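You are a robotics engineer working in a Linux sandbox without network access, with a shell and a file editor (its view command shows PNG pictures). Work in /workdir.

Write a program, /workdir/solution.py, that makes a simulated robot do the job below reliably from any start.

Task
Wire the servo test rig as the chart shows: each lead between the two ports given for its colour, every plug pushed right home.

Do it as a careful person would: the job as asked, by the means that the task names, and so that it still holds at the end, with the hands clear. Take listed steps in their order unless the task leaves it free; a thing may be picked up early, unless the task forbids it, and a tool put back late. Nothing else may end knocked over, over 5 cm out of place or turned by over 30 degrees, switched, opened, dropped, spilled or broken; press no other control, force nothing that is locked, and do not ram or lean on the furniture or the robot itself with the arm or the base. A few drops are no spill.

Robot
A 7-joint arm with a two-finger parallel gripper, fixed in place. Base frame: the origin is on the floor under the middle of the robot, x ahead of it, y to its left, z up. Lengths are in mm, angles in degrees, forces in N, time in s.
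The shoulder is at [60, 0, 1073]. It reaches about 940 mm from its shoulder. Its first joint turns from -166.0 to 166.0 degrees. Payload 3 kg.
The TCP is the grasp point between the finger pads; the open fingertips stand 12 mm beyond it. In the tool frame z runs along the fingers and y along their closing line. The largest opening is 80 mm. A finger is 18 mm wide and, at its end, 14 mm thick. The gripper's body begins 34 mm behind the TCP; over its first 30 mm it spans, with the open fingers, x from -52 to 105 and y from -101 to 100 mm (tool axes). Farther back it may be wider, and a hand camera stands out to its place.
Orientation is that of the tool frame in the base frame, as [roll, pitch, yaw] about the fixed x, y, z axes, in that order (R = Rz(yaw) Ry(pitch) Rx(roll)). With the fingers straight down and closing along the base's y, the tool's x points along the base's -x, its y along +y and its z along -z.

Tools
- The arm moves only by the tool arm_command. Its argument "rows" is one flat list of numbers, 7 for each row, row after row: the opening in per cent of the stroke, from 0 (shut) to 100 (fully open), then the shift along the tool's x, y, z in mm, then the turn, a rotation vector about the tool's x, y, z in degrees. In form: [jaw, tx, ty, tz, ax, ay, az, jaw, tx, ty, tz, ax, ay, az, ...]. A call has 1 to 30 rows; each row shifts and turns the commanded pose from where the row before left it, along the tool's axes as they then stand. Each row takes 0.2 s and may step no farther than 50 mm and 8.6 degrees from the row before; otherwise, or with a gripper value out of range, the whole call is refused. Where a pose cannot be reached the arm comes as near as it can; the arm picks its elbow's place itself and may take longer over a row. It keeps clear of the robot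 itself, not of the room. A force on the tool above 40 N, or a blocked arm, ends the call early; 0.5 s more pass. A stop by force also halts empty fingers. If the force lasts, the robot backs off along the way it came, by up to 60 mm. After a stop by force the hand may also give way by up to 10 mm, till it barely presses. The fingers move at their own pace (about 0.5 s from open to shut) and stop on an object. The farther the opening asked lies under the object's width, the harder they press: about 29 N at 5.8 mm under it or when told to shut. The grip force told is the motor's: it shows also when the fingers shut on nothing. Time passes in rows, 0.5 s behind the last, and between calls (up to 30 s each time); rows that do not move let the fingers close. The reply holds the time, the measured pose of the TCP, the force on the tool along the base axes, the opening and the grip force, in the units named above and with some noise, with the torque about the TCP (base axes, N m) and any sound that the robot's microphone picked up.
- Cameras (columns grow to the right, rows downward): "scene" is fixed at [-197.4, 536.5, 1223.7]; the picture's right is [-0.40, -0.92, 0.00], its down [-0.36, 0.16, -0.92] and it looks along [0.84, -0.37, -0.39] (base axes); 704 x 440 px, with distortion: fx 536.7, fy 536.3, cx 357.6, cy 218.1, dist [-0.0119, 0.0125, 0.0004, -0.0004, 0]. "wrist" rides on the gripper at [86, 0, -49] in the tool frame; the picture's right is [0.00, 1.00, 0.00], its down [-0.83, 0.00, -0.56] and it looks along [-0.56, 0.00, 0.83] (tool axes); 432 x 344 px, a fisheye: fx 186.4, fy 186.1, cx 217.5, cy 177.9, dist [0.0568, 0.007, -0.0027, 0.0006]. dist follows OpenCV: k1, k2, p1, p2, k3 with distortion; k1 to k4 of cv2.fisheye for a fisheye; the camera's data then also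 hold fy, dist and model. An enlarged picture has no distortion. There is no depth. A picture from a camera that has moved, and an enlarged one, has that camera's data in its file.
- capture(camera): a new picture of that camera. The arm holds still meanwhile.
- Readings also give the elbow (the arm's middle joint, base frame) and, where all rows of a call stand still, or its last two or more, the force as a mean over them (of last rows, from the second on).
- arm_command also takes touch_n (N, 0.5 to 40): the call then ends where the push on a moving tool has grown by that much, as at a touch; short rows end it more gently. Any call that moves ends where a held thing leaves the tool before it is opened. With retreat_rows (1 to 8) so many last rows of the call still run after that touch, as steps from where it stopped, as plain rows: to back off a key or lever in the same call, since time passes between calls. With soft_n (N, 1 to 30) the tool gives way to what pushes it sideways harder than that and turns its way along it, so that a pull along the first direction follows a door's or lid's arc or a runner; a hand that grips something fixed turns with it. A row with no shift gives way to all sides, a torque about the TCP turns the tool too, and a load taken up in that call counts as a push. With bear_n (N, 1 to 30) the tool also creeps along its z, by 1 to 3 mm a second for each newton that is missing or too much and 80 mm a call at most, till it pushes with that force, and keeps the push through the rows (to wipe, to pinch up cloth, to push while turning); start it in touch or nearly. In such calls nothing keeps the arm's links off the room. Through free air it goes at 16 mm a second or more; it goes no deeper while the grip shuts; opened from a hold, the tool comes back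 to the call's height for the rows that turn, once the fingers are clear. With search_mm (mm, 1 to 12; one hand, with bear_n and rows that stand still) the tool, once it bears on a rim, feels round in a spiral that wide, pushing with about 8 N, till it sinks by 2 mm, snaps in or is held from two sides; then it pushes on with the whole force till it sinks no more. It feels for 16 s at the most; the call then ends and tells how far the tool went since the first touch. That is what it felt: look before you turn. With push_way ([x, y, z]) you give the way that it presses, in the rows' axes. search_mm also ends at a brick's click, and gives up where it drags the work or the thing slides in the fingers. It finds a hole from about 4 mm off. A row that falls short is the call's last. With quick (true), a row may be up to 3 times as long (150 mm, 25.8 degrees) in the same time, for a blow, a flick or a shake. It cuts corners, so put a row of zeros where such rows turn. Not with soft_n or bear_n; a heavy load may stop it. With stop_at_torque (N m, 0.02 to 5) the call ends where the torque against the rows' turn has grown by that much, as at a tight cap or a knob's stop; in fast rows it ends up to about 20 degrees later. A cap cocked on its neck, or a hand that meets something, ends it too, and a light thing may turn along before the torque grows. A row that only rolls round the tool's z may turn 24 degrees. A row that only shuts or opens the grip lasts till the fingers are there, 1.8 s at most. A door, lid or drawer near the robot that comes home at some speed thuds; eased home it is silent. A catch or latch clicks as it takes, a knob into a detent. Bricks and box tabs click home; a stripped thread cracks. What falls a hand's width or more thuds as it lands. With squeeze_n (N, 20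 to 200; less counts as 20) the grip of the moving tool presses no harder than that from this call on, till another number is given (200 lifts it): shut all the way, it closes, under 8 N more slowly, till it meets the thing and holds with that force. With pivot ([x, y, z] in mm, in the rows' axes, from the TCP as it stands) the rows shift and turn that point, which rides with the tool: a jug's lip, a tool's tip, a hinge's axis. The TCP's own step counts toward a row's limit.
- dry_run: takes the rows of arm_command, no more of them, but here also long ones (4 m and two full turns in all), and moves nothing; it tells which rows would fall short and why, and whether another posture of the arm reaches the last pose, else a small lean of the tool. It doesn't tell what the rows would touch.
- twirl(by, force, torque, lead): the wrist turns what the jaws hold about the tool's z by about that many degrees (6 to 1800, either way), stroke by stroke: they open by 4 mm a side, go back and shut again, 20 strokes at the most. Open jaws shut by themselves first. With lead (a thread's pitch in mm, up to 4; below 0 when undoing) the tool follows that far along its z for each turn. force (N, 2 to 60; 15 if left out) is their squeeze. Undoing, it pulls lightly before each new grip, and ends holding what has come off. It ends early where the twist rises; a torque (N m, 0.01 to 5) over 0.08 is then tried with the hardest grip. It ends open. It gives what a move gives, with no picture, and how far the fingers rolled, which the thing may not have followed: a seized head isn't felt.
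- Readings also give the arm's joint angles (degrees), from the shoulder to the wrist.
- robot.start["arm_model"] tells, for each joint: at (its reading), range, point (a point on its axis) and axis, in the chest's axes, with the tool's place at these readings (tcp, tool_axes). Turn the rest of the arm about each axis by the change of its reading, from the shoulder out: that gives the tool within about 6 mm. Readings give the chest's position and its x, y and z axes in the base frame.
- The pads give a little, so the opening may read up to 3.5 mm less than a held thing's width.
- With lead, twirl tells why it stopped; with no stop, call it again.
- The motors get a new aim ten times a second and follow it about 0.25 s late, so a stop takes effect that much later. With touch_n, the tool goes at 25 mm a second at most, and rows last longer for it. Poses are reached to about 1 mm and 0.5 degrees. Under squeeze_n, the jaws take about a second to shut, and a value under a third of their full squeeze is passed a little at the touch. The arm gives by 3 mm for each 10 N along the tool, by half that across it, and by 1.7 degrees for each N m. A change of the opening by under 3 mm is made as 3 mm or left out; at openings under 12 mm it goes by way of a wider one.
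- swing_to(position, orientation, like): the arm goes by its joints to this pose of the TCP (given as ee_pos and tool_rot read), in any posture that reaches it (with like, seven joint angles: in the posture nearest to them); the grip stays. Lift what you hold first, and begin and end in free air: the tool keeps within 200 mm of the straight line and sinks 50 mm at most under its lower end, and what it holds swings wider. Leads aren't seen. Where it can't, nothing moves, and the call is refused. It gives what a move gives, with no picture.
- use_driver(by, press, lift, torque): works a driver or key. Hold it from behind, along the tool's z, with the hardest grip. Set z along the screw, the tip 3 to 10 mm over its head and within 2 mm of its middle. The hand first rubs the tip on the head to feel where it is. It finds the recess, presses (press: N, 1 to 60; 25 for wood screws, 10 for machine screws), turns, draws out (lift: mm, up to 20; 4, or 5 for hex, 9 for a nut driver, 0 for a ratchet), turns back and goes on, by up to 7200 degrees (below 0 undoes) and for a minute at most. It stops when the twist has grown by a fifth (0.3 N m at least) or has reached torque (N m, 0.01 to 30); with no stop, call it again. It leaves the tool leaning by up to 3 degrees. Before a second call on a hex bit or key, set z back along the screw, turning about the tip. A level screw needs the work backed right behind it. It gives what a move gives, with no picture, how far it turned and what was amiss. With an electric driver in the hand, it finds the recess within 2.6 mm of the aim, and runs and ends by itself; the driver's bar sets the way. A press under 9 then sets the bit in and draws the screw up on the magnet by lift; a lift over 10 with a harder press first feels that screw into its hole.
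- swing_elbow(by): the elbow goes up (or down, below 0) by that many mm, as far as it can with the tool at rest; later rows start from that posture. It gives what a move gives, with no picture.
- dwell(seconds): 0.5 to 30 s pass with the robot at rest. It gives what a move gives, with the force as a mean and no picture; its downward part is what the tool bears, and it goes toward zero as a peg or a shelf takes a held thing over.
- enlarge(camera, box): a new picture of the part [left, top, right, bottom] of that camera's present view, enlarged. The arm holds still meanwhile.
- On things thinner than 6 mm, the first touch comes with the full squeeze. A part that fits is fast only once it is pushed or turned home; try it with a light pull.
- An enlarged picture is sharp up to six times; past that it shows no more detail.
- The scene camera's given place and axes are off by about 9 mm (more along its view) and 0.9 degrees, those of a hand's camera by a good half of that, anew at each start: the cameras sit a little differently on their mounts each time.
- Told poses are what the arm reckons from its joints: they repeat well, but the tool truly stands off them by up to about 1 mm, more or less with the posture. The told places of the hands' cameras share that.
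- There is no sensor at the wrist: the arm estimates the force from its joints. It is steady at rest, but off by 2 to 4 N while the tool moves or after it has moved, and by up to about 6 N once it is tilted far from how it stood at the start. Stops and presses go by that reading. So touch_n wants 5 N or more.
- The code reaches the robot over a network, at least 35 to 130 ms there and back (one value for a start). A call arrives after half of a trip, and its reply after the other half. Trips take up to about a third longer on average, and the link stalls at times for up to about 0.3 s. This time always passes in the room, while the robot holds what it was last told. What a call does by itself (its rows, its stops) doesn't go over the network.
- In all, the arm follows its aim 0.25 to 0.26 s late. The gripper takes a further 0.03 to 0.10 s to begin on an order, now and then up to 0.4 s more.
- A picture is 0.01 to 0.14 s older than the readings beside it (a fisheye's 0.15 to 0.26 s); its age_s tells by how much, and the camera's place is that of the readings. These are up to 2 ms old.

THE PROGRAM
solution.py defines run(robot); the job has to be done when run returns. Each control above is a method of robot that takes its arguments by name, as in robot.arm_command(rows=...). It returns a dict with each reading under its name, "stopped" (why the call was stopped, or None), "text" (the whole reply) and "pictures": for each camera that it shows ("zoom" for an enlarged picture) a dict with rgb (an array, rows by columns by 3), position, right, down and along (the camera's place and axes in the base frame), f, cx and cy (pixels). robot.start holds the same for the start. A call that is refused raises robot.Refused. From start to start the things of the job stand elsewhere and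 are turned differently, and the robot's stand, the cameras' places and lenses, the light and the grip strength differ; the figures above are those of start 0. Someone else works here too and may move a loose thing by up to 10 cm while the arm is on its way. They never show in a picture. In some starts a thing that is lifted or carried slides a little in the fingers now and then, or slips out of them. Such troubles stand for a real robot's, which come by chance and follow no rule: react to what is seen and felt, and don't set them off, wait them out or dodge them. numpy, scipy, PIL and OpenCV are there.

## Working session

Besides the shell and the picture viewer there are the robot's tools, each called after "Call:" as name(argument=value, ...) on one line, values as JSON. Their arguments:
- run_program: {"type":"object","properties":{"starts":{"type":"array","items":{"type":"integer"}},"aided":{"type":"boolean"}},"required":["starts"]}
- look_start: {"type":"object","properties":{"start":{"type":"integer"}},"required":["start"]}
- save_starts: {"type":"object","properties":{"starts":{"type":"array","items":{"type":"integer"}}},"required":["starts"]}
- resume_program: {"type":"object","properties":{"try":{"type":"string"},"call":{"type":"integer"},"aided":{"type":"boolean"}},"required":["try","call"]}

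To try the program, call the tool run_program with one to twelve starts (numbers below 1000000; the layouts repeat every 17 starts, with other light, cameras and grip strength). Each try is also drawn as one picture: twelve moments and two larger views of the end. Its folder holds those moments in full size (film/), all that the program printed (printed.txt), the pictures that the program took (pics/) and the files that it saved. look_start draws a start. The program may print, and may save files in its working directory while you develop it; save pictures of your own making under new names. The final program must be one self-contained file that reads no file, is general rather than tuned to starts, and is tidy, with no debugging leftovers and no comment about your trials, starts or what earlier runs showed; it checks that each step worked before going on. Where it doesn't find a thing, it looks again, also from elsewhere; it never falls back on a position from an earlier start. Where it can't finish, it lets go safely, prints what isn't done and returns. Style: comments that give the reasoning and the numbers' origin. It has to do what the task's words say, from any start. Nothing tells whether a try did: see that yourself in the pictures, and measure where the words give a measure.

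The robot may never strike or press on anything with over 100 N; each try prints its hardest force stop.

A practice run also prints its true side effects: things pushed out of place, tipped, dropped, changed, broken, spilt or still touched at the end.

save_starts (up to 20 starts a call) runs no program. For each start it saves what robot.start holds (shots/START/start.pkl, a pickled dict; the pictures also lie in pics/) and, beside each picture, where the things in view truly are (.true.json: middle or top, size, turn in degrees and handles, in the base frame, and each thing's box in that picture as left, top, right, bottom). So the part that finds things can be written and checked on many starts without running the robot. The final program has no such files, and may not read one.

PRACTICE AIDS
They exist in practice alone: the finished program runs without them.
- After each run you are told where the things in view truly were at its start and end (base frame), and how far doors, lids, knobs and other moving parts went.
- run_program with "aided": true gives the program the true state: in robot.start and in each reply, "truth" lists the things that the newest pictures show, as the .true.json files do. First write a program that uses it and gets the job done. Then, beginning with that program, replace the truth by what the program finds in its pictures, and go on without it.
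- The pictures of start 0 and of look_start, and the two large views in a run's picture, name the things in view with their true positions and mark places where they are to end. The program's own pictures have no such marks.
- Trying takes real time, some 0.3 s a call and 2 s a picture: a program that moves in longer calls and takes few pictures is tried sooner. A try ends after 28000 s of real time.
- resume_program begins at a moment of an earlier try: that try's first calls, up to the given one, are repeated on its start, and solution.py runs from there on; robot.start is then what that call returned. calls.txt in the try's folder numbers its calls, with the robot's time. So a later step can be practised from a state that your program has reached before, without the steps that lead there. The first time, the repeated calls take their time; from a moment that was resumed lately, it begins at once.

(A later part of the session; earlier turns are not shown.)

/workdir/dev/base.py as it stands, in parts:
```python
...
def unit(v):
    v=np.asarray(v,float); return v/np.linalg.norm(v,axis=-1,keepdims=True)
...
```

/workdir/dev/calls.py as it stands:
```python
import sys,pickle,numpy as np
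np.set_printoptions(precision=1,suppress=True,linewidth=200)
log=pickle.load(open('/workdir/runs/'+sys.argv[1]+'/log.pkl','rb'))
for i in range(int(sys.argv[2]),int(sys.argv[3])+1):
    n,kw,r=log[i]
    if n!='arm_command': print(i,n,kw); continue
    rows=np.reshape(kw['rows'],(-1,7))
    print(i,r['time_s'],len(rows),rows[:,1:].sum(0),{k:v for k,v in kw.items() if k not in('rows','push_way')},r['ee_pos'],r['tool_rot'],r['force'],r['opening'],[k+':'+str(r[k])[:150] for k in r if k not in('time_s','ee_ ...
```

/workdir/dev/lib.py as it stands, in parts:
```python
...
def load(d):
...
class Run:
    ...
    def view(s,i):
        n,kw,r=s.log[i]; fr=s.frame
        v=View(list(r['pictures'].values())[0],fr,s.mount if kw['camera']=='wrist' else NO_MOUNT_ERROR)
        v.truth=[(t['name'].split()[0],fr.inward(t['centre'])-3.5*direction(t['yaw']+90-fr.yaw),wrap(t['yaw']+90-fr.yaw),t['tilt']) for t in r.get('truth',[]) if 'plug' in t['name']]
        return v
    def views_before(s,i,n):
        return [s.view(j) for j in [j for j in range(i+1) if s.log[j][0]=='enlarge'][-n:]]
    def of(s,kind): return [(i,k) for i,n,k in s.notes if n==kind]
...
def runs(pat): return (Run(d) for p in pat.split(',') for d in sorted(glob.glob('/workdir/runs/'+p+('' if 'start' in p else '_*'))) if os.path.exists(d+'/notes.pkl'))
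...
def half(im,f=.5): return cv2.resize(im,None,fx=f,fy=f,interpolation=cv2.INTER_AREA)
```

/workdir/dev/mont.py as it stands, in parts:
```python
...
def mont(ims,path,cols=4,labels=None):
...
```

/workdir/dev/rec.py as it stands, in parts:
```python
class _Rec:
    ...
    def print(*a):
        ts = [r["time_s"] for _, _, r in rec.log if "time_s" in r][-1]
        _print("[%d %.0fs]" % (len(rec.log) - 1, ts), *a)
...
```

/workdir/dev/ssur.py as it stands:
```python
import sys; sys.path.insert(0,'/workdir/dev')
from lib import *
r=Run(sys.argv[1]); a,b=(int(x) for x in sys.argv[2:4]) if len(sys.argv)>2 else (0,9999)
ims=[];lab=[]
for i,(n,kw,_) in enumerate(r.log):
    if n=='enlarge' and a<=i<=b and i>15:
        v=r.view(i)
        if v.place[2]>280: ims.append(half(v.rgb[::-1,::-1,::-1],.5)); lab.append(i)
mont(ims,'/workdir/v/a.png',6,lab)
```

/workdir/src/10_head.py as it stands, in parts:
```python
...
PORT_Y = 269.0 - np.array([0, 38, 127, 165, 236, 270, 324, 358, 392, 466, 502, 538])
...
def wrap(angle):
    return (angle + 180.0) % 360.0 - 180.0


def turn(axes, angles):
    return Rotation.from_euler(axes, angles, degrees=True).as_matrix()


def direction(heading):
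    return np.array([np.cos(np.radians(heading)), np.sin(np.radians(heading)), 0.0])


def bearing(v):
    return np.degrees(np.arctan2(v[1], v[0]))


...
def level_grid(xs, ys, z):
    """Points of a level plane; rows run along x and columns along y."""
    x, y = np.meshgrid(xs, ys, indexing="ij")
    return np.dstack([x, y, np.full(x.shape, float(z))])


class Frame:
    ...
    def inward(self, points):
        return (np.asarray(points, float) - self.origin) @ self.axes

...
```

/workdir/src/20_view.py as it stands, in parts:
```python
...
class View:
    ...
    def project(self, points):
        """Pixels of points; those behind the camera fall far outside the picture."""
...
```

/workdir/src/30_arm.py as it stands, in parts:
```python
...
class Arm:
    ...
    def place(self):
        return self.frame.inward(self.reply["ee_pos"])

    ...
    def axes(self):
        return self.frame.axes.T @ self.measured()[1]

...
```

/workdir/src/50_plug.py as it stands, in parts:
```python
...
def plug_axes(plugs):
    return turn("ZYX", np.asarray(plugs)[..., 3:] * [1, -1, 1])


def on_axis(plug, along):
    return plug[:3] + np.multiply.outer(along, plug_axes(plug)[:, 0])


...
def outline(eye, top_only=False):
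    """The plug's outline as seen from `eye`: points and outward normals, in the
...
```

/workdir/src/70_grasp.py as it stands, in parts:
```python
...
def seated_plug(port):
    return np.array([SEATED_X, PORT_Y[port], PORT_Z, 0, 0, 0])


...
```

```bash
cd /workdir && cat > dev/push.py <<'E'
import sys; sys.path.insert(0,'/workdir/dev')
from lib import *
for arg in sys.argv[1:]:
    d,ids=arg.split(':'); r=Run(d); a,b=map(int,ids.split('-')); print(d)
    for i in range(a,b+1):
        n,kw,x=r.log[i]
        if n!='arm_command':
            v=r.view(i); T=[t for t in v.truth if t[1][0]>-70 and abs(t[1][1]-v.place[1])<25]
            print(i,n,[(t[0],t[1]-[0,PORT_Y[np.abs(PORT_Y-t[1][1]).argmin()],43],round(t[2]),t[3]) for t in T]); continue
        p=r.frame.inward(x['ee_pos']); p[1]-=PORT_Y[np.abs(PORT_Y-p[1]).argmin()]
        print(i,x['time_s'],p,Rotation.from_matrix(r.frame.axes.T@turn('xyz',x['tool_rot'])@turn('y',180)).as_rotvec(degrees=True),'F',np.array(x.get('mean force',x['force']))@r.frame.axes,'T',(np.array(x['torque'])@r.frame.axes*100),x['opening'],{k:v for k,v in kw.items() if k not in('rows','push_way')},x.get('heard'),str(x['stopped'])[:110])
E
python dev/push.py 008_start5:354-363 008_start5:224-231 008_start16:276-286 008_start10:148-158 008_start3:224-234 008_start0:65-74
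```

```text
008_start5
354 858.0 [-49.8  -1.1  52.3] [-0.   0.6  0.2] F [-1.4  0.3 -0.4] T [-23.3 -14.9   3. ] 11.0 {} None None
355 enlarge []
356 859.0 [-41.6  -0.3  52.3] [-0.   0.6  0.2] F [-1.5  0.2 -0.8] T [-23.3  -2.1  -7. ] 11.0 {} None None
357 861.3 [-26.6   0.1  51.3] [-0.   0.8  0.3] F [-5.4  0.4 -2. ] T [-11.3 -25.5  19. ] 11.0 {'touch_n': 12} None None
358 863.5 [-23.8   0.1  51.4] [0.1 1.1 0.4] F [-22.1   2.8   3. ] T [  4.2 -14.1  24. ] 11.0 {'bear_n': 25.0} None None
359 865.6 [-23.6   0.1  51.4] [0.2 1.1 0.4] F [-25.1   3.3   3.7] T [  5.7 -15.6  25. ] 11.0 {'bear_n': 25.0} None None
360 867.4 [-23.7   0.1  51.2] [0.2 0.7 0.4] F [-2.9 -1.6 -1.5] T [ 0.  -9.9 14. ] 19.1 {} None None
361 868.6 [-35.1  -0.9  91.8] [-0.3  0.5 -0.1] F [ 0.6 -1.3 -1.4] T [7.8 9.2 1. ] 19.1 {} None None
362 869.9 [-29.1  -0.3 100.8] [-0.4 -0.5 -0.6] F [-1.3 -0.4 -0.6] T [ -2.8 -11.3   7. ] 80.0 {} None None
363 enlarge []
008_start5
224 524.4 [-51.2   0.4  51.6] [-0.1  0.9 -0.2] F [-1.1 -2.2 -0.3] T [20.5 -0.7  8. ] 11.0 {} None None
225 enlarge [('green', array([-47.7,   0.6,   1.7]), 0, 89)]
226 525.4 [-42.7   0.4  51. ] [-0.1  0.9 -0.2] F [-0.9 -1.9 -1.5] T [ 17.7 -16.3   6. ] 11.0 {} None None
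227 527.5 [-26.3   0.3  50.5] [-0.1  1.  -0.1] F [-2.3 -0.  -0.3] T [ 5.7 -7.1  5. ] 11.0 {'touch_n': 12} None None
228 529.7 [-18.3   0.6  50.6] [0.1 1.4 0. ] F [-19.    3.7   2.3] T [ 4.2 -9.9 39. ] 11.0 {'bear_n': 25.0} snap None
229 531.8 [-18.5   0.6  50.5] [0.1 1.3 0. ] F [-0.4 -0.6 -1.1] T [-2.8 -1.4 28. ] 19.1 {} None None
230 533.0 [-30.8   0.5  91. ] [-0.1  0.6  0. ] F [ 2.7 -1.  -0.2] T [ 2.1 20.5  0. ] 19.1 {} None None
231 534.3 [-28.9  -0.3 100. ] [ 0.1 -0.5  0. ] F [ 1.1 -1.2  0.6] T [ 2.8  5.7 24. ] 80.0 {} None None
008_start16
276 664.5 [-50.7   0.5  50.4] [-0.1 -0.4  0. ] F [-0.5 -0.3  0.8] T [ 7.1  4.2 15. ] 11.2 {} None None
277 enlarge [('green', array([-46. ,   0.6,   0.6]), 0, 97)]
278 665.5 [-41.8   0.4  50.1] [-0.1 -0.3  0. ] F [-0.1 -0.5  0.2] T [ 7.8 16.3  6. ] 11.2 {} None None
279 667.3 [-36.5   0.4  50. ] [-0.1 -0.3  0. ] F [-3.2  0.8  1.2] T [-0.7 -2.1  5. ] 11.2 {'touch_n': 12} None stopped in row 6: the force on the tool changed by as much as was asked; the commanded pose now lies on the ro
280 673.2 [-24.9  -0.9  49.1] [ 0.3  3.4 -0.2] F [-11.7   0.2   1. ] T [ 2.1 14.8 -2. ] 11.2 {'bear_n': 25.0, 'search_mm': 5} None stopped in row 10: it sank and bears again, or is held from two sides; the commanded pose is now the measured 
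281 675.4 [-24.6  -1.2  49.3] [ 0.5  3.8 -0. ] F [-22.9   4.5   9.6] T [14.8 -4.9 12. ] 11.2 {'bear_n': 25.0} None None
282 677.5 [-24.4  -1.2  49.3] [0.5 3.8 0.1] F [-24.3   4.6   9.9] T [14.1 -5.7 14. ] 11.2 {'bear_n': 25.0} None None
283 679.3 [-24.5  -1.1  49.3] [0.4 3.9 0.1] F [-0.9 -0.6  0.5] T [14.8  0.7 -1. ] 19.2 {} None None
284 680.4 [-35.5  -0.9  87.8] [-0.3  3.4  0. ] F [-0.4  0.6 -0.5] T [-4.2 18.4  1. ] 19.2 {} None None
285 681.8 [-28.8   0.3  98.8] [-0.2 -0.5 -0.3] F [ 0.2 -0.3 -0.2] T [ 8.5 17.   8. ] 79.4 {} None None
286 enlarge [('green', array([-20.5,  -0.8,  -0.4]), 0, 91)]
008_start10
148 374.8 [-51.1   0.8  52.8] [ 0.3 -2.8  0.3] F [-2.6  0.6  0.3] T [ -2.9 -32.5  20. ] 11.2 {} None None
149 enlarge [('white', array([-45.5,   0.8,  -1.1]), 0, 87)]
150 375.9 [-42.1   1.   52.3] [ 0.3 -2.8  0.2] F [-3.4  1.7 -0.6] T [-10.6 -41.7   2. ] 11.2 {} None None
151 377.6 [-38.8   0.5  52.5] [ 0.3 -2.8  0.2] F [-3.7  1.8 -0.7] T [-17.  -35.3   4. ] 11.2 {'touch_n': 12} None stopped in row 5: the force on the tool changed by as much as was asked; the commanded pose now lies on the ro
152 381.7 [-28.4  -1.3  54.1] [ 0.5 -2.2 -0.2] F [-12.4   1.3   1.2] T [-14.9 -48.8  15. ] 11.2 {'bear_n': 25.0, 'search_mm': 5} None stopped in row 10: it sank and bears again, or is held from two sides; the commanded pose is now the measured 
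153 383.9 [-28.3  -1.3  54.2] [ 0.6 -1.7 -0.3] F [-23.6   3.1   6.5] T [-12.8 -49.5  16. ] 11.2 {'bear_n': 25.0} None None
154 386.1 [-28.3  -1.3  54.2] [ 0.6 -1.7 -0.3] F [-24.9   3.2   6.8] T [-13.5 -50.2  17. ] 11.2 {'bear_n': 25.0} None None
155 387.9 [-28.3  -1.3  54. ] [ 0.6 -1.9 -0.3] F [-3.5  1.   0.2] T [-16.3 -38.9  10. ] 19.0 {} None None
156 389.1 [-40.   -0.9  93.3] [ 0.2 -2.1 -0.3] F [-0.3  1.7  0.1] T [-7.1  1.4 17. ] 19.0 {} None None
157 390.5 [-28.    0.2  99.5] [ 0.  -0.3  0.2] F [-1.2  1.2 -0.6] T [-8.5  7.1  9. ] 80.1 {} None None
158 enlarge [('white', array([-23.6,  -1.3,  -2.1]), -1, 92)]
008_start3
224 560.7 [-54.2   0.4  52.6] [  0.2 -19.5  -0.2] F [0.1 1.8 0.8] T [-22. -10.  -4.] 11.1 {} None None
225 enlarge [('yellow', array([-45.3,  -0.1,  -1.5]), 0, 85)]
226 561.8 [-45.1   0.1  52.1] [  0.2 -19.5  -0.2] F [-0.   1.2  0.3] T [-17. -15.  -8.] 11.1 {} None None
227 563.8 [-39.1   0.3  51.3] [  0.3 -19.1  -0.3] F [-1.8  0.6  0.7] T [ 6. 11. 12.] 11.1 {'touch_n': 12} None stopped in row 7: the force on the tool changed by as much as was asked; the commanded pose now lies on the ro
228 570.1 [-31.2  -0.6  57.1] [  0.9 -18.9  -0. ] F [-9.3  1.9  1.6] T [-19.  -8.   1.] 11.1 {'bear_n': 25.0, 'search_mm': 5} None stopped in row 10: it sank and bears again, or is held from two sides; the commanded pose is now the measured 
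229 572.3 [-31.1  -0.7  57.2] [  1.2 -18.4  -0.2] F [-23.3   6.6   5.7] T [-14.  -0.  10.] 11.1 {'bear_n': 25.0} None None
230 574.5 [-31.   -0.7  57.2] [  1.2 -18.4  -0.2] F [-25.2   7.2   6.1] T [-14.  -0.  12.] 11.1 {'bear_n': 25.0} None None
231 576.6 [-31.1  -0.7  57.1] [  1.2 -18.5  -0.2] F [-0.8  3.2  0.9] T [-19. -11.  -1.] 19.2 {} None None
232 577.8 [-40.8  -0.4  96.6] [ -0.2 -18.6  -0. ] F [0.9 2.  1.1] T [-13.  19.   8.] 19.2 {} None None
233 579.6 [-27.1  -0.1 100.1] [-0.4 -0.5  0. ] F [1.3 1.5 0. ] T [-8.  6. -6.] 79.9 {} None None
234 enlarge [('yellow', array([-22.3,  -0.1,  -0.5]), 0, 92)]
008_start0
65 148.4 [-51.    1.3  49.4] [ 0.1 -1.1  0.1] F [0.9 0.8 0.5] T [-5.6 11.3 22. ] 11.3 {} None None
66 enlarge [('white', array([-48.8,   1.3,  -0.6]), 1, 92)]
67 149.4 [-41.6   1.4  49.3] [ 0.1 -1.1  0.1] F [ 0.7  0.8 -0.2] T [-13.4  21.9   8. ] 11.3 {} None None
68 151.8 [-28.   -0.9  49.2] [ 0.1 -0.9 -0.3] F [-5.4 -2.6  1.3] T [-27.5  30.4 -13. ] 11.3 {'touch_n': 12} None None
69 153.9 [-21.6  -0.9  49.2] [ 0.1 -0.2 -0.2] F [-19.6  -0.7   5.7] T [-22.6  38.2  -6. ] 11.3 {'bear_n': 25.0} None None
70 156.1 [-21.2  -0.9  49.1] [ 0.1 -0.1 -0.2] F [-24.4  -0.5   7. ] T [-21.9  41.8  -5. ] 11.3 {'bear_n': 25.0} None None
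71 157.5 [-20.7  -0.6  48.9] [ 0.1  0.1 -0.2] F [1.1 1.8 1. ] T [-12.7  25.5   6. ] 19.2 {} None None
72 158.6 [-31.5   1.3  89. ] [ 0.  -1.1  0.2] F [-0.7  2.3  0.6] T [-24.7   7.8  11. ] 19.2 {} None None
73 160.0 [-27.1   3.  100.2] [ 0.  -1.   0.2] F [-0.7  1.8  0.9] T [-21.2   9.9   6. ] 79.4 {} None None
74 enlarge [('white', array([-19.8,  -0.8,   0.4]), 0, 90)]
```

```bash
cd /workdir && cat > dev/show.py <<'E'
import sys; sys.path.insert(0,'/workdir/dev')
from lib import *
ims=[];lab=[]; f=float(sys.argv[1]); n=int(sys.argv[2])
for arg in sys.argv[3:]:
    d,ids=arg.split(':'); r=Run(d)
    for i in map(int,ids.split(',')):
        while r.log[i][0] not in('enlarge','capture'): i-=1
        v=r.view(i); ims.append(half(np.ascontiguousarray(v.rgb[...,::-1]),f)); lab.append('%s %d'%(r.name,i))
mont(ims,'/workdir/v/a.png',n,lab)
E
python dev/show.py .6 5 008_start10:149,158 008_start3:225,234 008_start16:277,286 008_start5:355,363 008_start0:66,74
```

```text
(no output)
```

View /workdir/v/a.png

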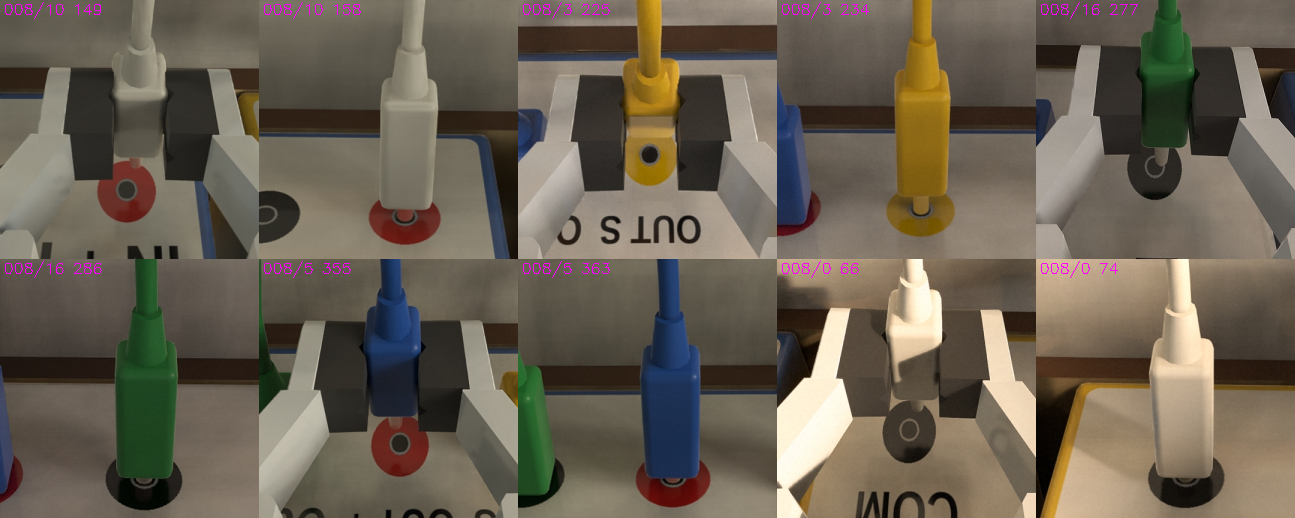

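View /workdir/runs/008_start0/film.png

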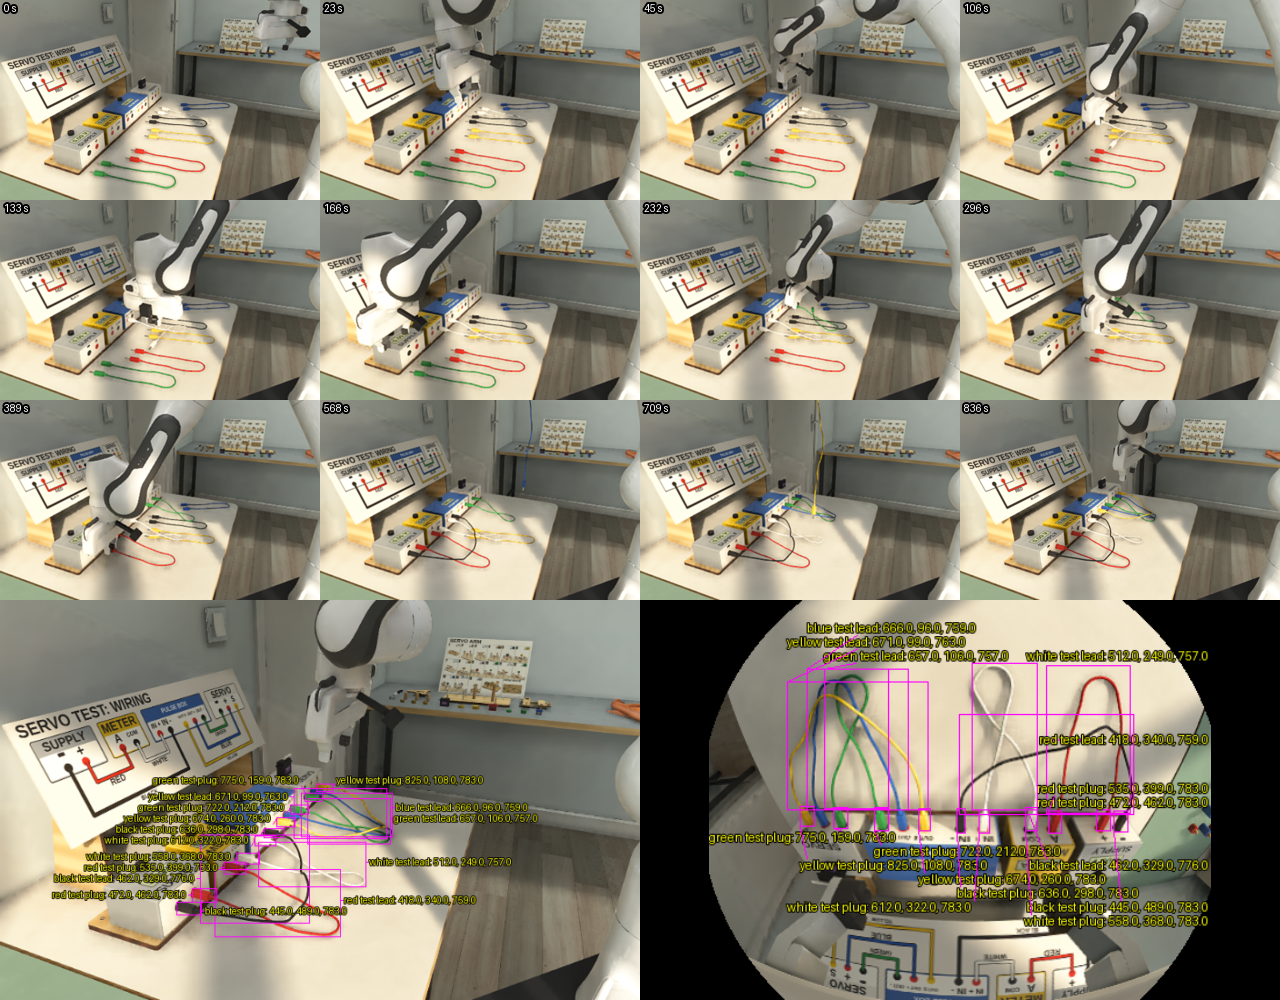

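```bash
cd /workdir && python dev/push.py 008_start10:43-47 008_start16:246-250 008_start10:203-208 008_start3:168-173 008_start5:276-281 008_start0:119-123 008_start2:130-134 008_start2:317-322 | cut -c1-200; python dev/show.py .6 5 008_start10:43,203 008_start16:246 008_start3:168 008_start5:276 008_start0:119 008_start2:130,317 008_start3:427 008_start10:353
```

```text
008_start10
43 enlarge [('yellow', array([-52. ,   0.4,   0.9]), 0, 91)]
44 111.1 [-43.9  -0.   52.3] [ 0.3  0.8 -0.1] F [-2.   1.3 -2. ] T [-29.  -16.2  21. ] 11.2 {} None None
45 113.5 [-30.2  -1.3  50.1] [ 0.3  1.2 -0.3] F [-5.7 -1.5 -3.1] T [-24.7  13.5   7. ] 11.2 {'touch_n': 12} None None
46 115.3 [-57.7  -0.1  52.1] [ 0.2  0.8 -0.1] F [ 0.1  1.5 -0.7] T [-9.9  1.4 11. ] 11.2 {} None None
47 123.9 [-191.8    0.2  200. ] [ 0.2  0.8 -0.1] F [-0.8  0.3 -0.2] T [ 6.4 -7.8 13. ] 11.2 {'touch_n': 10.0} None None
008_start16
246 enlarge [('green', array([-50.2,  -0.8,   1.6]), 0, 95)]
247 569.6 [-46.2  -0.5  52. ] [ 0.   0.8 -0.1] F [-0.1  0.4  0.8] T [ 3.5 12.   2. ] 11.2 {} None None
248 571.7 [-32.1  -0.9  48.6] [ 0.1  1.3 -0.1] F [-4.6 -0.1 -3.5] T [11.3 17.  10. ] 11.2 {'touch_n': 12} None None
249 573.5 [-59.5  -1.3  51.3] [ 0.   0.8 -0.1] F [ 0.6  0.4 -0.1] T [-12.   17.7   5. ] 11.2 {} None None
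250 581.9 [-190.5   -1.1  200.5] [ 0.   0.8 -0.1] F [-1.  -0.4  0.2] T [14.8 -2.1 -3. ] 11.2 {'touch_n': 10.0} None None
008_start10
203 enlarge [('green', array([-40.8,  -0.7,  -0.1]), 5, 90)]
204 509.5 [-42.5   0.   54.5] [ 0.1 -0.2 -0.3] F [-3.1 -0.3  1. ] T [ -9.9 -11.3   3. ] 11.2 {} None None
205 512.0 [-31.6  -1.1  54.4] [ 0.1 -0.2 -0.2] F [-3.6  2.2  1.3] T [-7.1  5.7 21. ] 11.2 {'touch_n': 12} None stopped in row 8: the force on the tool changed by as much as was asked; the commanded po
206 519.4 [-30.1  -0.6  55.7] [-0.1  1.5 -1.2] F [-9.   1.7  1.3] T [-16.3 -30.4  18. ] 10.9 {'bear_n': 25.0, 'search_mm': 5} None stopped in row 10: it sank and bears again, or is held from two sides
207 521.2 [-59.7  -0.6  55.4] [-0.1  1.6 -1.3] F [0.4 1.8 0.4] T [-21.2  18.4  11. ] 10.9 {} None None
208 529.6 [-189.6   -0.6  199.4] [ 0.2 -0.2 -0.4] F [0.3 0.1 1.1] T [15.6  1.4  1. ] 10.9 {'touch_n': 10.0} None None
008_start3
168 enlarge []
169 402.2 [-39.5  -0.4  51.5] [-0.1  0.8  0. ] F [-1.6  0.6 -0.1] T [ -5. -18.  10.] 11.1 {} None None
170 403.5 [-39.1  -0.6  51.4] [-0.1  0.7  0. ] F [-1.8  1.7 -0.3] T [-17.  -6. -12.] 11.1 {'touch_n': 12} None stopped in row 4: the force on the tool changed by as much as was asked; the commanded po
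171 420.5 [-39.    5.   53.2] [-0.   1.1  0.1] F [-7.8  1.2  0.5] T [24. 10. -1.] 11.1 {'bear_n': 25.0, 'search_mm': 5} None None
172 422.4 [-65.5   4.2  54.5] [-0.   0.9  0.1] F [-1.6  1.7  0.6] T [-5.  1. 20.] 11.1 {} None None
173 430.6 [-190.3    4.6  199.4] [0.2 0.4 0.1] F [ 0.2  1.2 -0.6] T [ 7. 12.  4.] 11.1 {'touch_n': 10.0} None None
008_start5
276 enlarge [('black', array([-43. ,  -2.2,   1.7]), 90, 105)]
277 650.3 [-41.5   1.1  50.2] [-0.2 -3.7  0.2] F [-1.6 -0.7  0.3] T [ 5.  -6.4 14. ] 11.3 {} None None
278 652.1 [-35.    1.1  49.8] [-0.2 -3.8  0.2] F [-2.2 -1.2  1.6] T [ 4.9  3.5 26. ] 11.3 {'touch_n': 12} None stopped in row 6: the force on the tool changed by as much as was asked; the commanded po
279 669.1 [-34.7  -0.9  54.3] [-0.1 -3.7  0.1] F [-8.5 -0.9  0.9] T [-7.8 13.4 26. ] 11.3 {'bear_n': 25.0, 'search_mm': 5} None None
280 671.0 [-62.1  -2.5  54.4] [-0.1 -3.6  0.2] F [ 0.4 -1.7  0.8] T [21.2  4.3 14. ] 11.3 {} None None
281 679.3 [-190.3   -2.9  199.5] [-0.  -3.8 -0.3] F [ 1.  -0.4 -0.2] T [ 4.9 10.6  8. ] 11.3 {'touch_n': 10.0} None None
008_start0
119 enlarge [('green', array([-35.8,   0.4,  -0.6]), 1, 88)]
120 271.5 [-47.4   0.   50.3] [ 0.2 -9.2  0.1] F [-11.2   4.    2.3] T [-24.   19.8  20. ] 11.3 {} None None
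121 272.8 [-46.9  -0.1  50.8] [-0.1 -9.1  0.3] F [0.6 2.1 0.4] T [-16.2  10.6   2. ] 11.3 {'touch_n': 12} None stopped in row 4: the force on the tool changed by as much as was asked; the commanded po
122 276.9 [-29.6  -1.   51.1] [-0.5 -8.4 -0.1] F [-7.7  1.4  1.3] T [-24.  17.   6.] 11.3 {'bear_n': 25.0, 'search_mm': 5} snap stopped in row 10: it sank and bears again, or is held from two sides; t
123 277.9 [-29.6  -0.9  51.1] [-0.5 -8.4 -0.1] F [0.5 2.3 0.2] T [-26.8  19.8  10. ] 19.2 {} None None
008_start2
130 enlarge [('white', array([-38. ,  -1.2,   1.4]), 2, 89)]
131 292.6 [-50.9  -1.6  56.3] [ -0. -20.  -0.] F [-0.4  0.8  3.2] T [ 0.7 16.3  6. ] 10.7 {} None None
132 294.8 [-42.9  -1.3  55.6] [  0.1 -19.7   0. ] F [ 1.1 -0.2  1.6] T [ 2.1 23.3  9. ] 10.7 {'touch_n': 12} None stopped in row 8: the force on the tool changed by as much as was asked; the commanded
133 305.0 [-34.3  -0.   54.7] [  0.2 -17.3  -1. ] F [-9.3  0.6  2.6] T [13.4 38.9  3. ] 10.7 {'bear_n': 25.0, 'search_mm': 5} snap stopped in row 10: it sank and bears again, or is held from two sides
134 306.0 [-34.3  -0.   54.8] [  0.2 -17.3  -1. ] F [-0.5 -0.1  2.2] T [14.1 35.4  1. ] 18.8 {} None None
008_start2
317 enlarge [('black', array([-34.5,   0.1,  -1.6]), 180, 98)]
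318 729.9 [-35.3  -0.1  49.5] [-0.3 -0.   0.2] F [-0.4 -0.8  2.3] T [12.7  2.8  4. ] 11.0 {} None None
319 731.9 [-29.4  -0.7  47.6] [-0.3  0.7  0.1] F [-2.2 -0.5  0.1] T [12.7 22.6 13. ] 11.0 {'touch_n': 12} None stopped in row 7: the force on the tool changed by as much as was asked; the commanded po
320 741.7 [-21.8   0.1  51. ] [ 0.   2.9 -0.6] F [-8.5 -1.5  1.1] T [16.3 13.4 18. ] 11.0 {'bear_n': 25.0, 'search_mm': 5} None stopped in row 10: it sank and bears again, or is held from two sides; t
321 743.9 [-16.1  -0.2  51.1] [ 0.   3.4 -0.5] F [-19.8  -1.3   9.3] T [ 6.4  2.1 13. ] 11.0 {'bear_n': 25.0} snap None
322 745.7 [-15.7   0.   50.2] [ 0.   3.5 -0.5] F [0.1 0.1 2.7] T [11.3 21.2  6. ] 19.1 {} None None
```

View /workdir/v/a.png

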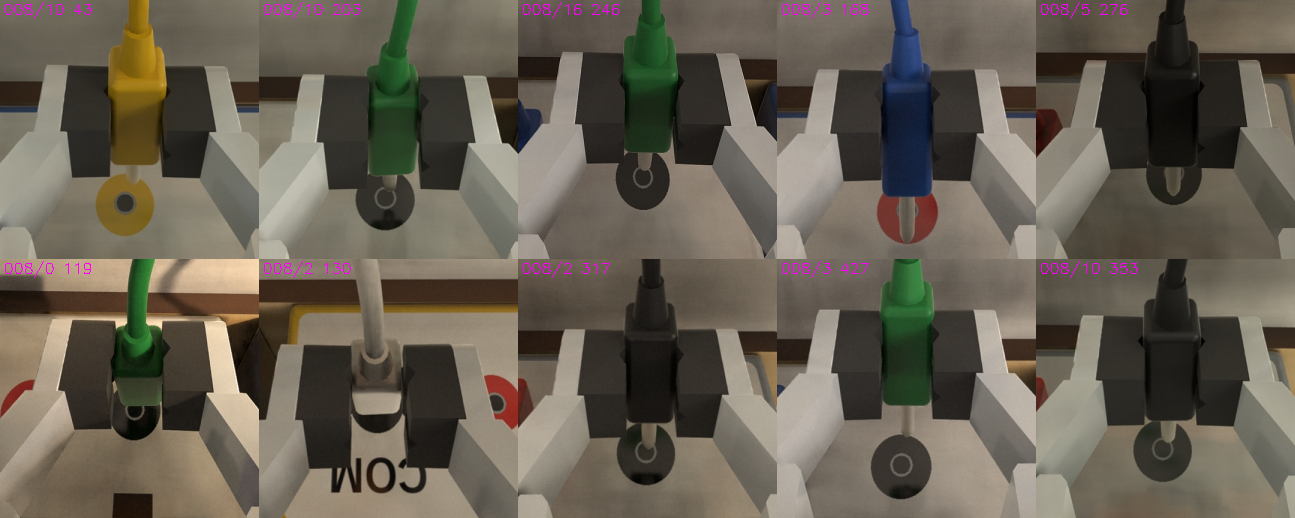

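```bash
cd /workdir && cat > dev/lay.py <<'E'
import sys; sys.path.insert(0,'/workdir/dev')
from lib import *
out=[]
for r in runs(sys.argv[1]):
    ins=r.of('inspect')
    for i,k in r.of('layout'):
        nxt=[q for j,q in ins if j>i and q['colour']==k['colour'] and len(q['port'])==1]
        if not nxt: continue
        p=nxt[0]['plug']; way=unit(k['bend']-k['landing']); end=np.array([-101,PORT_Y[k['port']],0]); side=np.cross([0,0,1],way); side*=np.sign(side@(end-k['landing']))
        d=p[:3]-k['landing']
        out.append('%s %d %s w%.0f run%.0f (%.0f,%.0f) h%.0f'%(r.name[4:],i,k['colour'][:3],bearing(way),np.linalg.norm(k['bend']-k['landing']),d@way,d@side,wrap(p[3]-bearing(way)-180)))
print(' | '.join(out))
E
python dev/lay.py 008; python dev/ssur.py 008_start0
```

```text
0 37 whi w-150 run196 (2,7) h54 | 0 90 gre w150 run185 (-63,27) h-42 | 0 142 red w-165 run183 (18,-37) h43 | 0 193 bla w-165 run113 (45,37) h46 | 0 245 blu w180 run161 (46,-9) h49 | 0 310 yel w180 run131 (58,60) h-43 | 10 37 yel w-180 run164 (25,225) h94 | 10 70 yel w-165 run111 (23,-12) h79 | 10 121 whi w165 run185 (12,-18) h-67 | 10 174 gre w165 run168 (31,-15) h-16 | 10 253 red w-165 run183 (19,-39) h43 | 10 304 bla w-165 run113 (50,30) h55 | 10 376 blu w-180 run164 (39,25) h-49 | 16 37 whi w-165 run185 (110,68) h161 | 16 109 blu w180 run160 (21,-23) h58 | 16 168 yel w180 run131 (36,50) h-54 | 16 240 gre w180 run163 (15,-37) h58 | 16 272 gre w180 run158 (5,-37) h58 | 16 325 red w-165 run183 (-3,6) h80 | 16 376 bla w-165 run113 (34,13) h45 | 2 43 yel w180 run139 (31,10) h100 | 2 102 whi w-165 run191 (14,-33) h-10 | 2 157 gre w-165 run177 (28,-43) h43 | 2 237 red w-165 run183 (23,-43) h45 | 2 288 bla w-165 run113 (45,38) h35 | 2 341 blu w180 run160 (44,-26) h61 | 3 37 red w180 run170 (29,-32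) h51 | 3 88 bla w-165 run113 (52,33) h50 | 3 140 blu w180 run160 (55,-7) h-1 | 3 219 yel w180 run131 (29,45) h-45 | 3 294 whi w165 run185 (18,-43) h-42 | 3 421 gre w180 run163 (16,-28) h60 | 5 37 yel w180 run143 (43,-12) h44 | 5 88 red w165 run184 (8,-9) h-85 | 5 139 whi w-165 run185 (17,-47) h37 | 5 196 gre w165 run155 (19,-24) h-45 | 5 248 bla w-165 run113 (62,31) h41 | 5 327 blu w180 run141 (31,-6) h62
```

View /workdir/v/a.png

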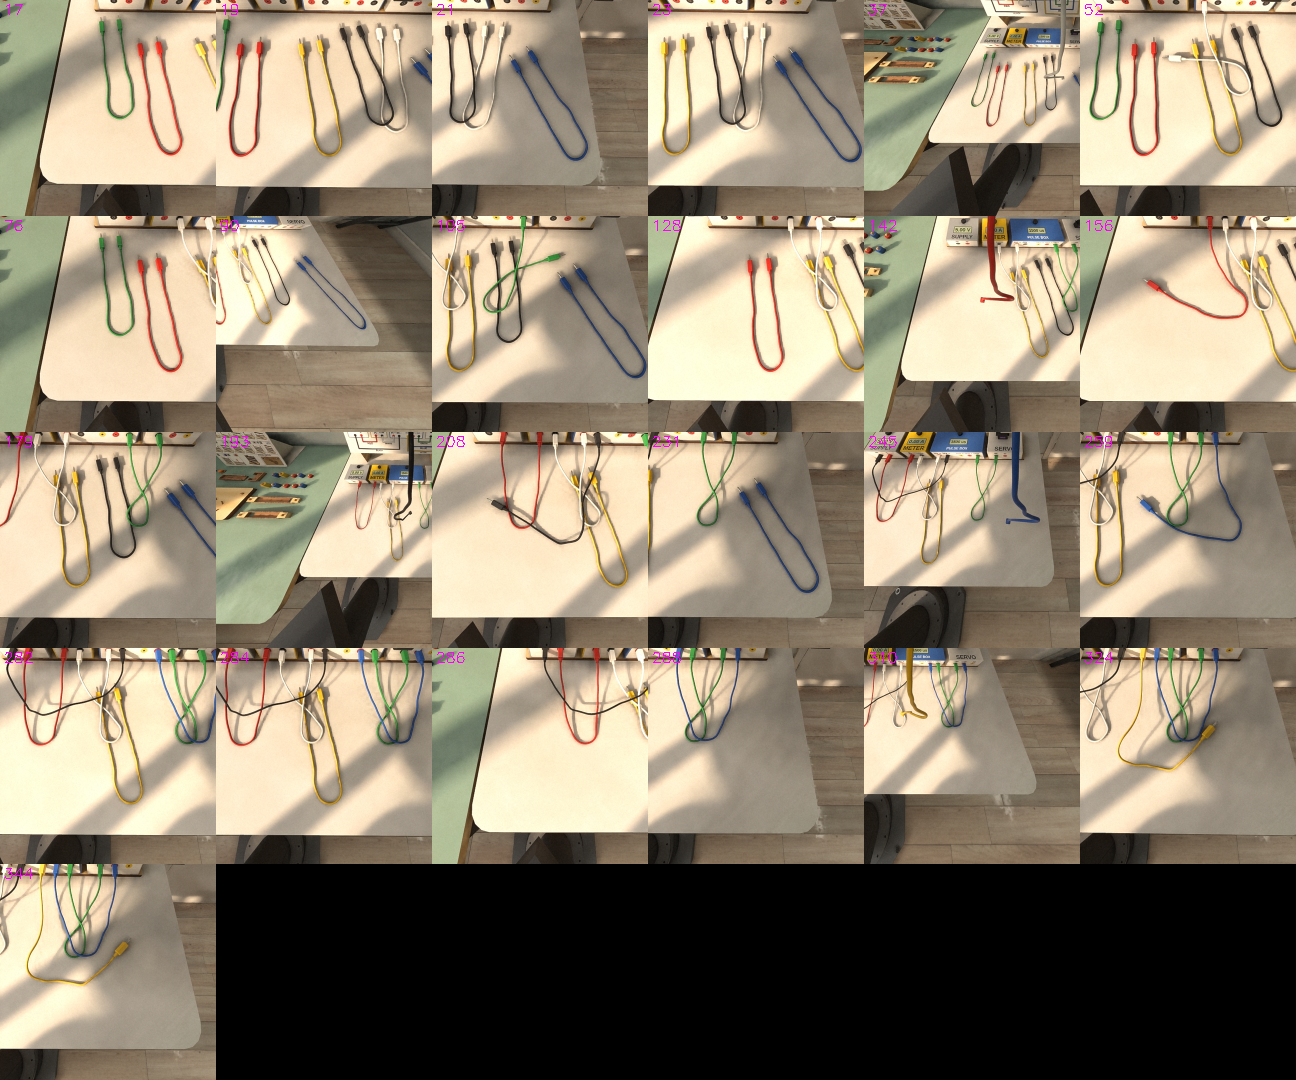

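```bash
cd /workdir && python dev/calls.py 008_start3 358 366 | cut -c1-220; python dev/calls.py 008_start3 388 394 | cut -c1-220; grep -n -i "changed by" runs/008_start3/calls.txt | head -3; python - <<'E'
import pickle
log=pickle.load(open('/workdir/runs/008_start3/log.pkl','rb'))
for i in range(355,370):
    if log[i][2].get('stopped'): print(i,log[i][2]['text'][:900])
E
python dev/show.py .7 4 008_start3:17,339,341,349,353,372,384,399
```

```text
358 835.0 3 [-1.3  0.  10.9 -0.   0.  -0. ] {'touch_n': 10.0} [519.3, 30.0, 755.3] [180.0, -6.9, -20.5] [0.9, 2.8, 2.0] 41.4 ["joints allow a turn about the tool's z of:[210.0, -110.0]"]
359 836.0 1 [0. 0. 0. 0. 0. 0.] {} [519.1, 30.1, 755.3] [180.0, -6.9, -20.5] [0.5, 3.2, 1.4] 11.1 ["joints allow a turn about the tool's z of:[210.0, -110.0]"]
360 839.9 16 [  8.9  -0.  -72.4   0.    0.   -0. ] {'touch_n': 10.0} [518.8, 29.7, 827.5] [180.0, -6.8, -20.5] [1.2, 1.4, 1.1] 11.1 ["joints allow a turn about the tool's z of:[250.0, -100.0]"]
361 844.0 23 [  28.4   -3.5 -450.7   -9.7   -7.   159.3] {'touch_n': 10.0} [520.1, 29.7, 906.0] [179.9, -5.9, -48.3] [-0.6, 2.6, 0.2] 11.1 ["joints allow a turn about the tool's z of:[230.0, -130.0]", "stopped in row 5:t
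362 850.6 8 [-15.    0.  147.9  -0.    0.    0. ] {'touch_n': 10.0} [520.5, 29.8, 757.9] [-179.9, -5.9, -48.4] [2.1, 2.2, 3.3] 11.1 ["joints allow a turn about the tool's z of:[190.0, -130.0]"]
363 856.2 1 [0. 0. 0. 0. 0. 0.] {} [519.9, 29.5, 757.0] [-179.8, -6.0, -48.4] [1.8, 2.3, 2.5] 20.4 ["joints allow a turn about the tool's z of:[190.0, -130.0]"]
364 859.6 4 [  7.1  -0.  -69.6   0.    0.   -0. ] {'touch_n': 10.0} [519.4, 29.8, 826.6] [-179.9, -6.0, -48.4] [-0.3, 1.4, 1.7] 20.0 ["joints allow a turn about the tool's z of:[220.0, -130.0]"]
365 864.2 20 [ 315.6  -36.7 -130.1  -20.4    6.2  130.3] {} [435.3, -331.8, 1002.6] [179.9, -12.2, -180.0] [-0.2, 2.0, -0.6] 79.9 ["joints allow a turn about the tool's z of:[150.0, -210.0]"]
366 enlarge {'camera': 'wrist', 'box': [111, 43, 309, 231]}
388 900.7 1 [0. 0. 0. 0. 0. 0.] {} [523.0, 27.5, 758.5] [-179.5, -14.4, -25.5] [4.1, 3.1, 3.9] 4.8 ["joints allow a turn about the tool's z of:[330.0, -130.0]"]
389 904.3 15 [ 17.   -0.  -68.3  -0.    0.    0. ] {'touch_n': 10.0} [521.3, 27.6, 826.8] [-179.7, -14.2, -25.4] [-0.4, 2.6, -0.8] 4.4 ["joints allow a turn about the tool's z of:[320.0, -100.0]"]
390 907.5 20 [  36.3   64.4 -106.6  -36.8   -0.5  150.4] {'touch_n': 10.0} [488.1, 28.1, 868.1] [-179.5, -14.1, -86.5] [4.0, 0.6, -4.0] 4.4 ["joints allow a turn about the tool's z of:[240.0, -140.0]", "stopped in row 9:
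391 912.7 6 [-26.8   0.  108.9  -0.    0.   -0. ] {'touch_n': 10.0} [487.3, 28.2, 757.7] [179.9, -13.7, -87.1] [1.2, 1.4, 1.1] 4.4 ["joints allow a turn about the tool's z of:[250.0, -170.0]"]
392 913.7 1 [0. 0. 0. 0. 0. 0.] {} [487.4, 28.4, 757.8] [180.0, -13.7, -87.1] [1.6, 2.2, 0.6] 20.4 ["joints allow a turn about the tool's z of:[250.0, -170.0]"]
393 917.1 4 [ 16.7  -0.  -68.    0.   -0.   -0. ] {'touch_n': 10.0} [487.0, 27.7, 827.2] [180.0, -13.7, -87.0] [-1.2, 1.4, -1.9] 20.4 ["joints allow a turn about the tool's z of:[250.0, -150.0]"]
394 920.9 16 [  48.7   50.2 -169.3  -21.6   -1.8   94.1] {} [437.7, 57.6, 1003.5] [180.0, -11.7, 176.5] [0.2, 3.2, -0.2] 79.9 ["joints allow a turn about the tool's z of:[100.0, -270.0]"]
361 time_s: 844.0
ee_pos: [520.1, 29.7, 906.0]
tool_rot: [179.9, -5.9, -48.3]
force: [-0.6, 2.6, 0.2]
torque: [-0.16, 0.0, 0.02]
opening: 11.1
finger_force: 35.8
joint angles: [95.0, -41.4, -92.1, 141.8, -63.4, 53.5, -83.2]
elbow: [160.0, -203.1, 1308.0]
joints allow a turn about the tool's z of: [230.0, -130.0]
chest position: [-0.0, 0.1, 1073.1]
chest axes: [[1.0, 0.0, 0.0], [0.0, 1.0, 0.0], [0.0, 0.0, 1.0]]
stopped in row 5: the force on the tool changed by as much as was asked; the commanded pose now lies on the row's line, as far along as the tool got
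```

View /workdir/v/a.png

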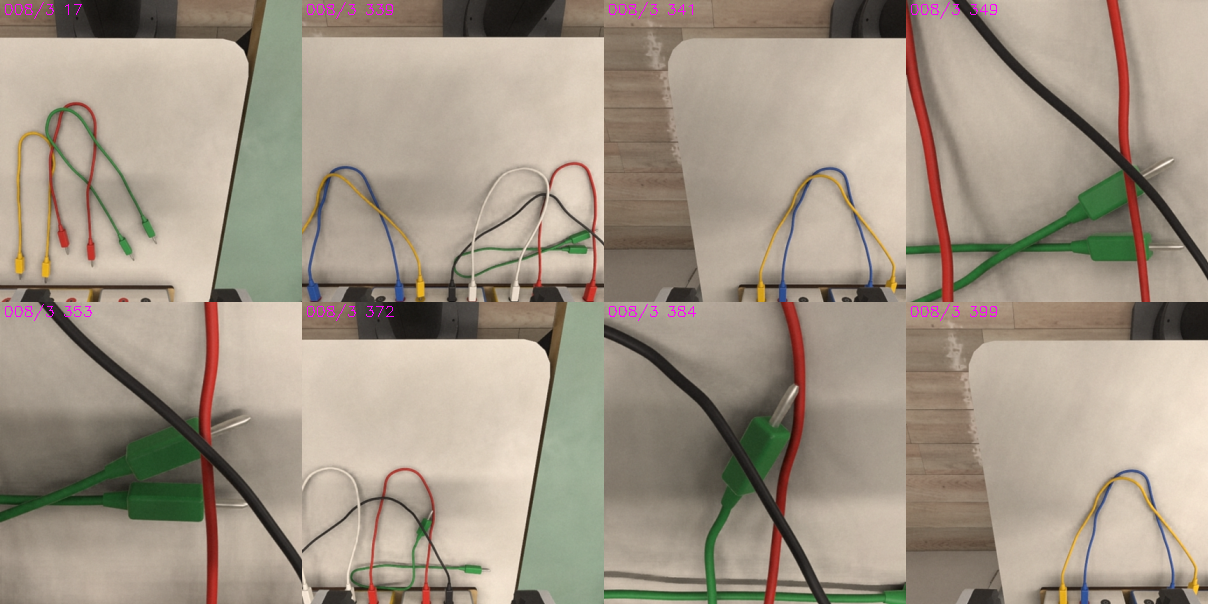

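```bash
cd /workdir && cat > dev/t10.py <<'E'
import sys; sys.path.insert(0,'/workdir/dev')
from lib import *
def standing(view,port):
    home=seated_plug(port); outs=np.arange(0,14.1,.5)
    img=np.log(cv2.GaussianBlur(view.rgb.astype(np.float32),(0,0),1.0)+20)
    best=np.zeros(len(outs))
    for roll in (0,-12,12,-25,25,45):
        ax=plug_axes(home+[0,0,0,0,0,roll]); pts,nrm=outline((view.place-home[:3])@ax)
        mid=level_grid(-outs,np.arange(-1.5,1.6,.25),0)+home[:3]
        a,b=(view.project((mid[:,:,None]+(pts+s*nrm)@ax.T).reshape(len(outs),-1,3)).astype(np.float32) for s in(-.5,.5))
        d=np.abs(cv2.remap(img,a,None,cv2.INTER_LINEAR)-cv2.remap(img,b,None,cv2.INTER_LINEAR)).max(2).reshape(*mid.shape[:2],-1)
        best=np.maximum(best,(d/(d+.1)).mean(2).max(1))
    return outs[best.argmax()],best.max(),best[outs<=2].max()-best[outs>=4].max()
R={}
for r in runs('007,008'):
    for i,k in r.of('seated'):
        v=r.view(i); port=k['port']; T=[t for t in v.truth if t[0]==k['colour'] and abs(t[1][1]-PORT_Y[port])<5 and t[1][2]>30]
        t=(-14.5-(T[0][1]+3.5*direction(T[0][2]))[0]+3.5) if T else np.nan
        snap=any('snap' in str(x.get('heard')) for n,kw,x in r.log[i-7:i])
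        o,s,m=standing(v,port)
        if snap and not t>2: R.setdefault(k['colour'],[]).append((o,s,m,t))
        else: print(r.name,i,k['colour'],'snap',snap,'true %.1f'%t,o,'%.2f %.2f'%(s,m))
np.set_printoptions(precision=2)
for c,a in R.items(): a=np.array(a); print(c,len(a),a.min(0),a.max(0))
E
python dev/t10.py; grep -A3 "^\[57 \|^\[5[1-6] " runs/008_start16/printed.txt | cut -c1-400 | head
```

```text
007/0 141 green snap True true 2.1 2.0 0.89 0.09
007/0 239 red snap False true 8.8 10.0 0.86 -0.19
007/0 308 blue snap False true nan 8.0 0.89 -0.13
007/10 44 yellow snap True true 2.3 0.5 0.86 0.14
007/10 115 white snap True true 3.4 2.5 0.77 0.05
007/10 139 green snap True true 2.2 0.5 0.85 0.15
007/16 182 yellow snap False true nan 4.5 0.35 -0.02
007/16 249 yellow snap False true nan 5.5 0.32 -0.05
007/2 144 red snap False true 4.5 5.5 0.85 -0.10
007/2 167 black snap False true 5.3 6.0 0.81 -0.08
007/2 190 black snap False true 5.1 5.5 0.82 -0.10
007/2 308 yellow snap False true nan 4.5 0.41 -0.01
007/5 124 yellow snap False true 7.2 7.5 0.87 -0.12
007/5 390 black snap False true 6.5 6.0 0.79 -0.08
008/0 74 white snap False true 5.3 6.0 0.82 -0.18
008/10 82 yellow snap True true 2.3 0.5 0.87 0.19
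008/10 105 yellow snap True true 2.1 1.5 0.87 0.14
008/10 158 white snap False true 9.1 8.5 0.74 -0.18
008/10 237 green snap True true 2.2 0.5 0.86 0.18
008/10 317 black snap True true 2.1 0.0 0.80 0.15
008/16 286 green snap False true 6.0 6.0 0.85 -0.12
008/3 234 yellow snap False true 7.8 10.0 0.85 -0.12
008/5 363 blue snap False true nan 6.0 0.87 -0.11
white 19 [ 0.    0.73  0.1  -0.54] [1.   0.81 0.2  1.96]
green 20 [ 0.    0.78  0.09 -1.12] [2.   0.88 0.21 1.53]
black 20 [ 0.    0.77  0.12 -0.56] [1.5  0.88 0.24 2.  ]
blue 22 [0.   0.83 0.13  nan] [1.   0.9  0.23  nan]
yellow 14 [ 0.    0.82  0.1  -0.53] [1.5  0.87 0.17 1.62]
red 17 [ 0.    0.81  0.12 -0.56] [1.   0.86 0.19 1.92]
[57 126s] survey white [(array([-228.,   26.,  174.]), 0.63), (array([-196.,  143.,   50.]), 0.62)]
[57 126s] ===== white [3]
[63 133s] close [('red', array([-224.4,   10.9,    6.8,   -1.6,   -1. ,   -0.6]), 0.77), ('red', array([-223.8,   56.6,    6.5,   -2. ,    0.3,   -0.5]), 0.76), ('black', array([-236. ,   43.6,    5.1,  163.9,    2.5,   -0.3]), 0.41), ('black', array([-230.8,   -3.7,    8.3,  159.3,   14.8,    1.3]), 0.39), ('white', array([-229. ,   25.4,    4.3,  175.6,    0.1,   -0.2]), 0.39), ('white', array([
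[63 133s] grasp -4 0 [-225.    25.1   16.5  175.6    0. ] floor 4.5 gap 19 cost 12.8 [0. 0. 0.] True
[66 145s] down [ 0.  -0.5  7.3] [-0.9  1.1  1.6] stopped in row 4: the force on the tool changed by as much as was asked; the commanded pose now lies on the row's line, as far along as the tool got
```

```bash
cd /workdir && cat > dev/t11.py <<'E'
import sys,re; sys.path.insert(0,'/workdir/dev')
from lib import *
from numpy import array
S={}
for r in runs(sys.argv[1]):
    for l in open(r.d+'/printed.txt'):
        m=re.match(r'\[(\d+) \d+s\] close (.*)',l)
        if not m: continue
        i=int(m.group(1)); T=sum((v.truth for v in r.views_before(i,3)),[])
        for c,p,s in eval(m.group(2)):
            if c=='blue': continue
            ok=any(t[0]==c and np.linalg.norm((t[1]+3.5*direction(t[2]))-on_axis(p,3.5))<5 for t in T)
            S.setdefault((c if c in('white','black') else 'col',ok),[]).append(s)
for k in sorted(S): a=np.sort(S[k]); print(k,len(a),(a[:14] if k[1] else a[-14:]).tolist())
E
python dev/t11.py 007,008
```

```text
('black', False) 104 [0.44, 0.45, 0.45, 0.45, 0.45, 0.45, 0.46, 0.46, 0.47, 0.48, 0.49, 0.51, 0.52, 0.53]
('black', True) 44 [0.31, 0.32, 0.49, 0.51, 0.55, 0.58, 0.6, 0.6, 0.63, 0.64, 0.65, 0.65, 0.65, 0.66]
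('col', False) 20 [0.32, 0.32, 0.33, 0.33, 0.33, 0.34, 0.34, 0.34, 0.35, 0.36, 0.36, 0.37, 0.38, 0.38]
('col', True) 175 [0.31, 0.45, 0.49, 0.49, 0.52, 0.53, 0.54, 0.54, 0.55, 0.55, 0.59, 0.61, 0.61, 0.63]
('white', False) 28 [0.35, 0.35, 0.36, 0.36, 0.36, 0.36, 0.37, 0.38, 0.38, 0.39, 0.39, 0.43, 0.43, 0.47]
('white', True) 46 [0.44, 0.48, 0.49, 0.5, 0.5, 0.51, 0.52, 0.52, 0.52, 0.53, 0.54, 0.54, 0.54, 0.55]
```

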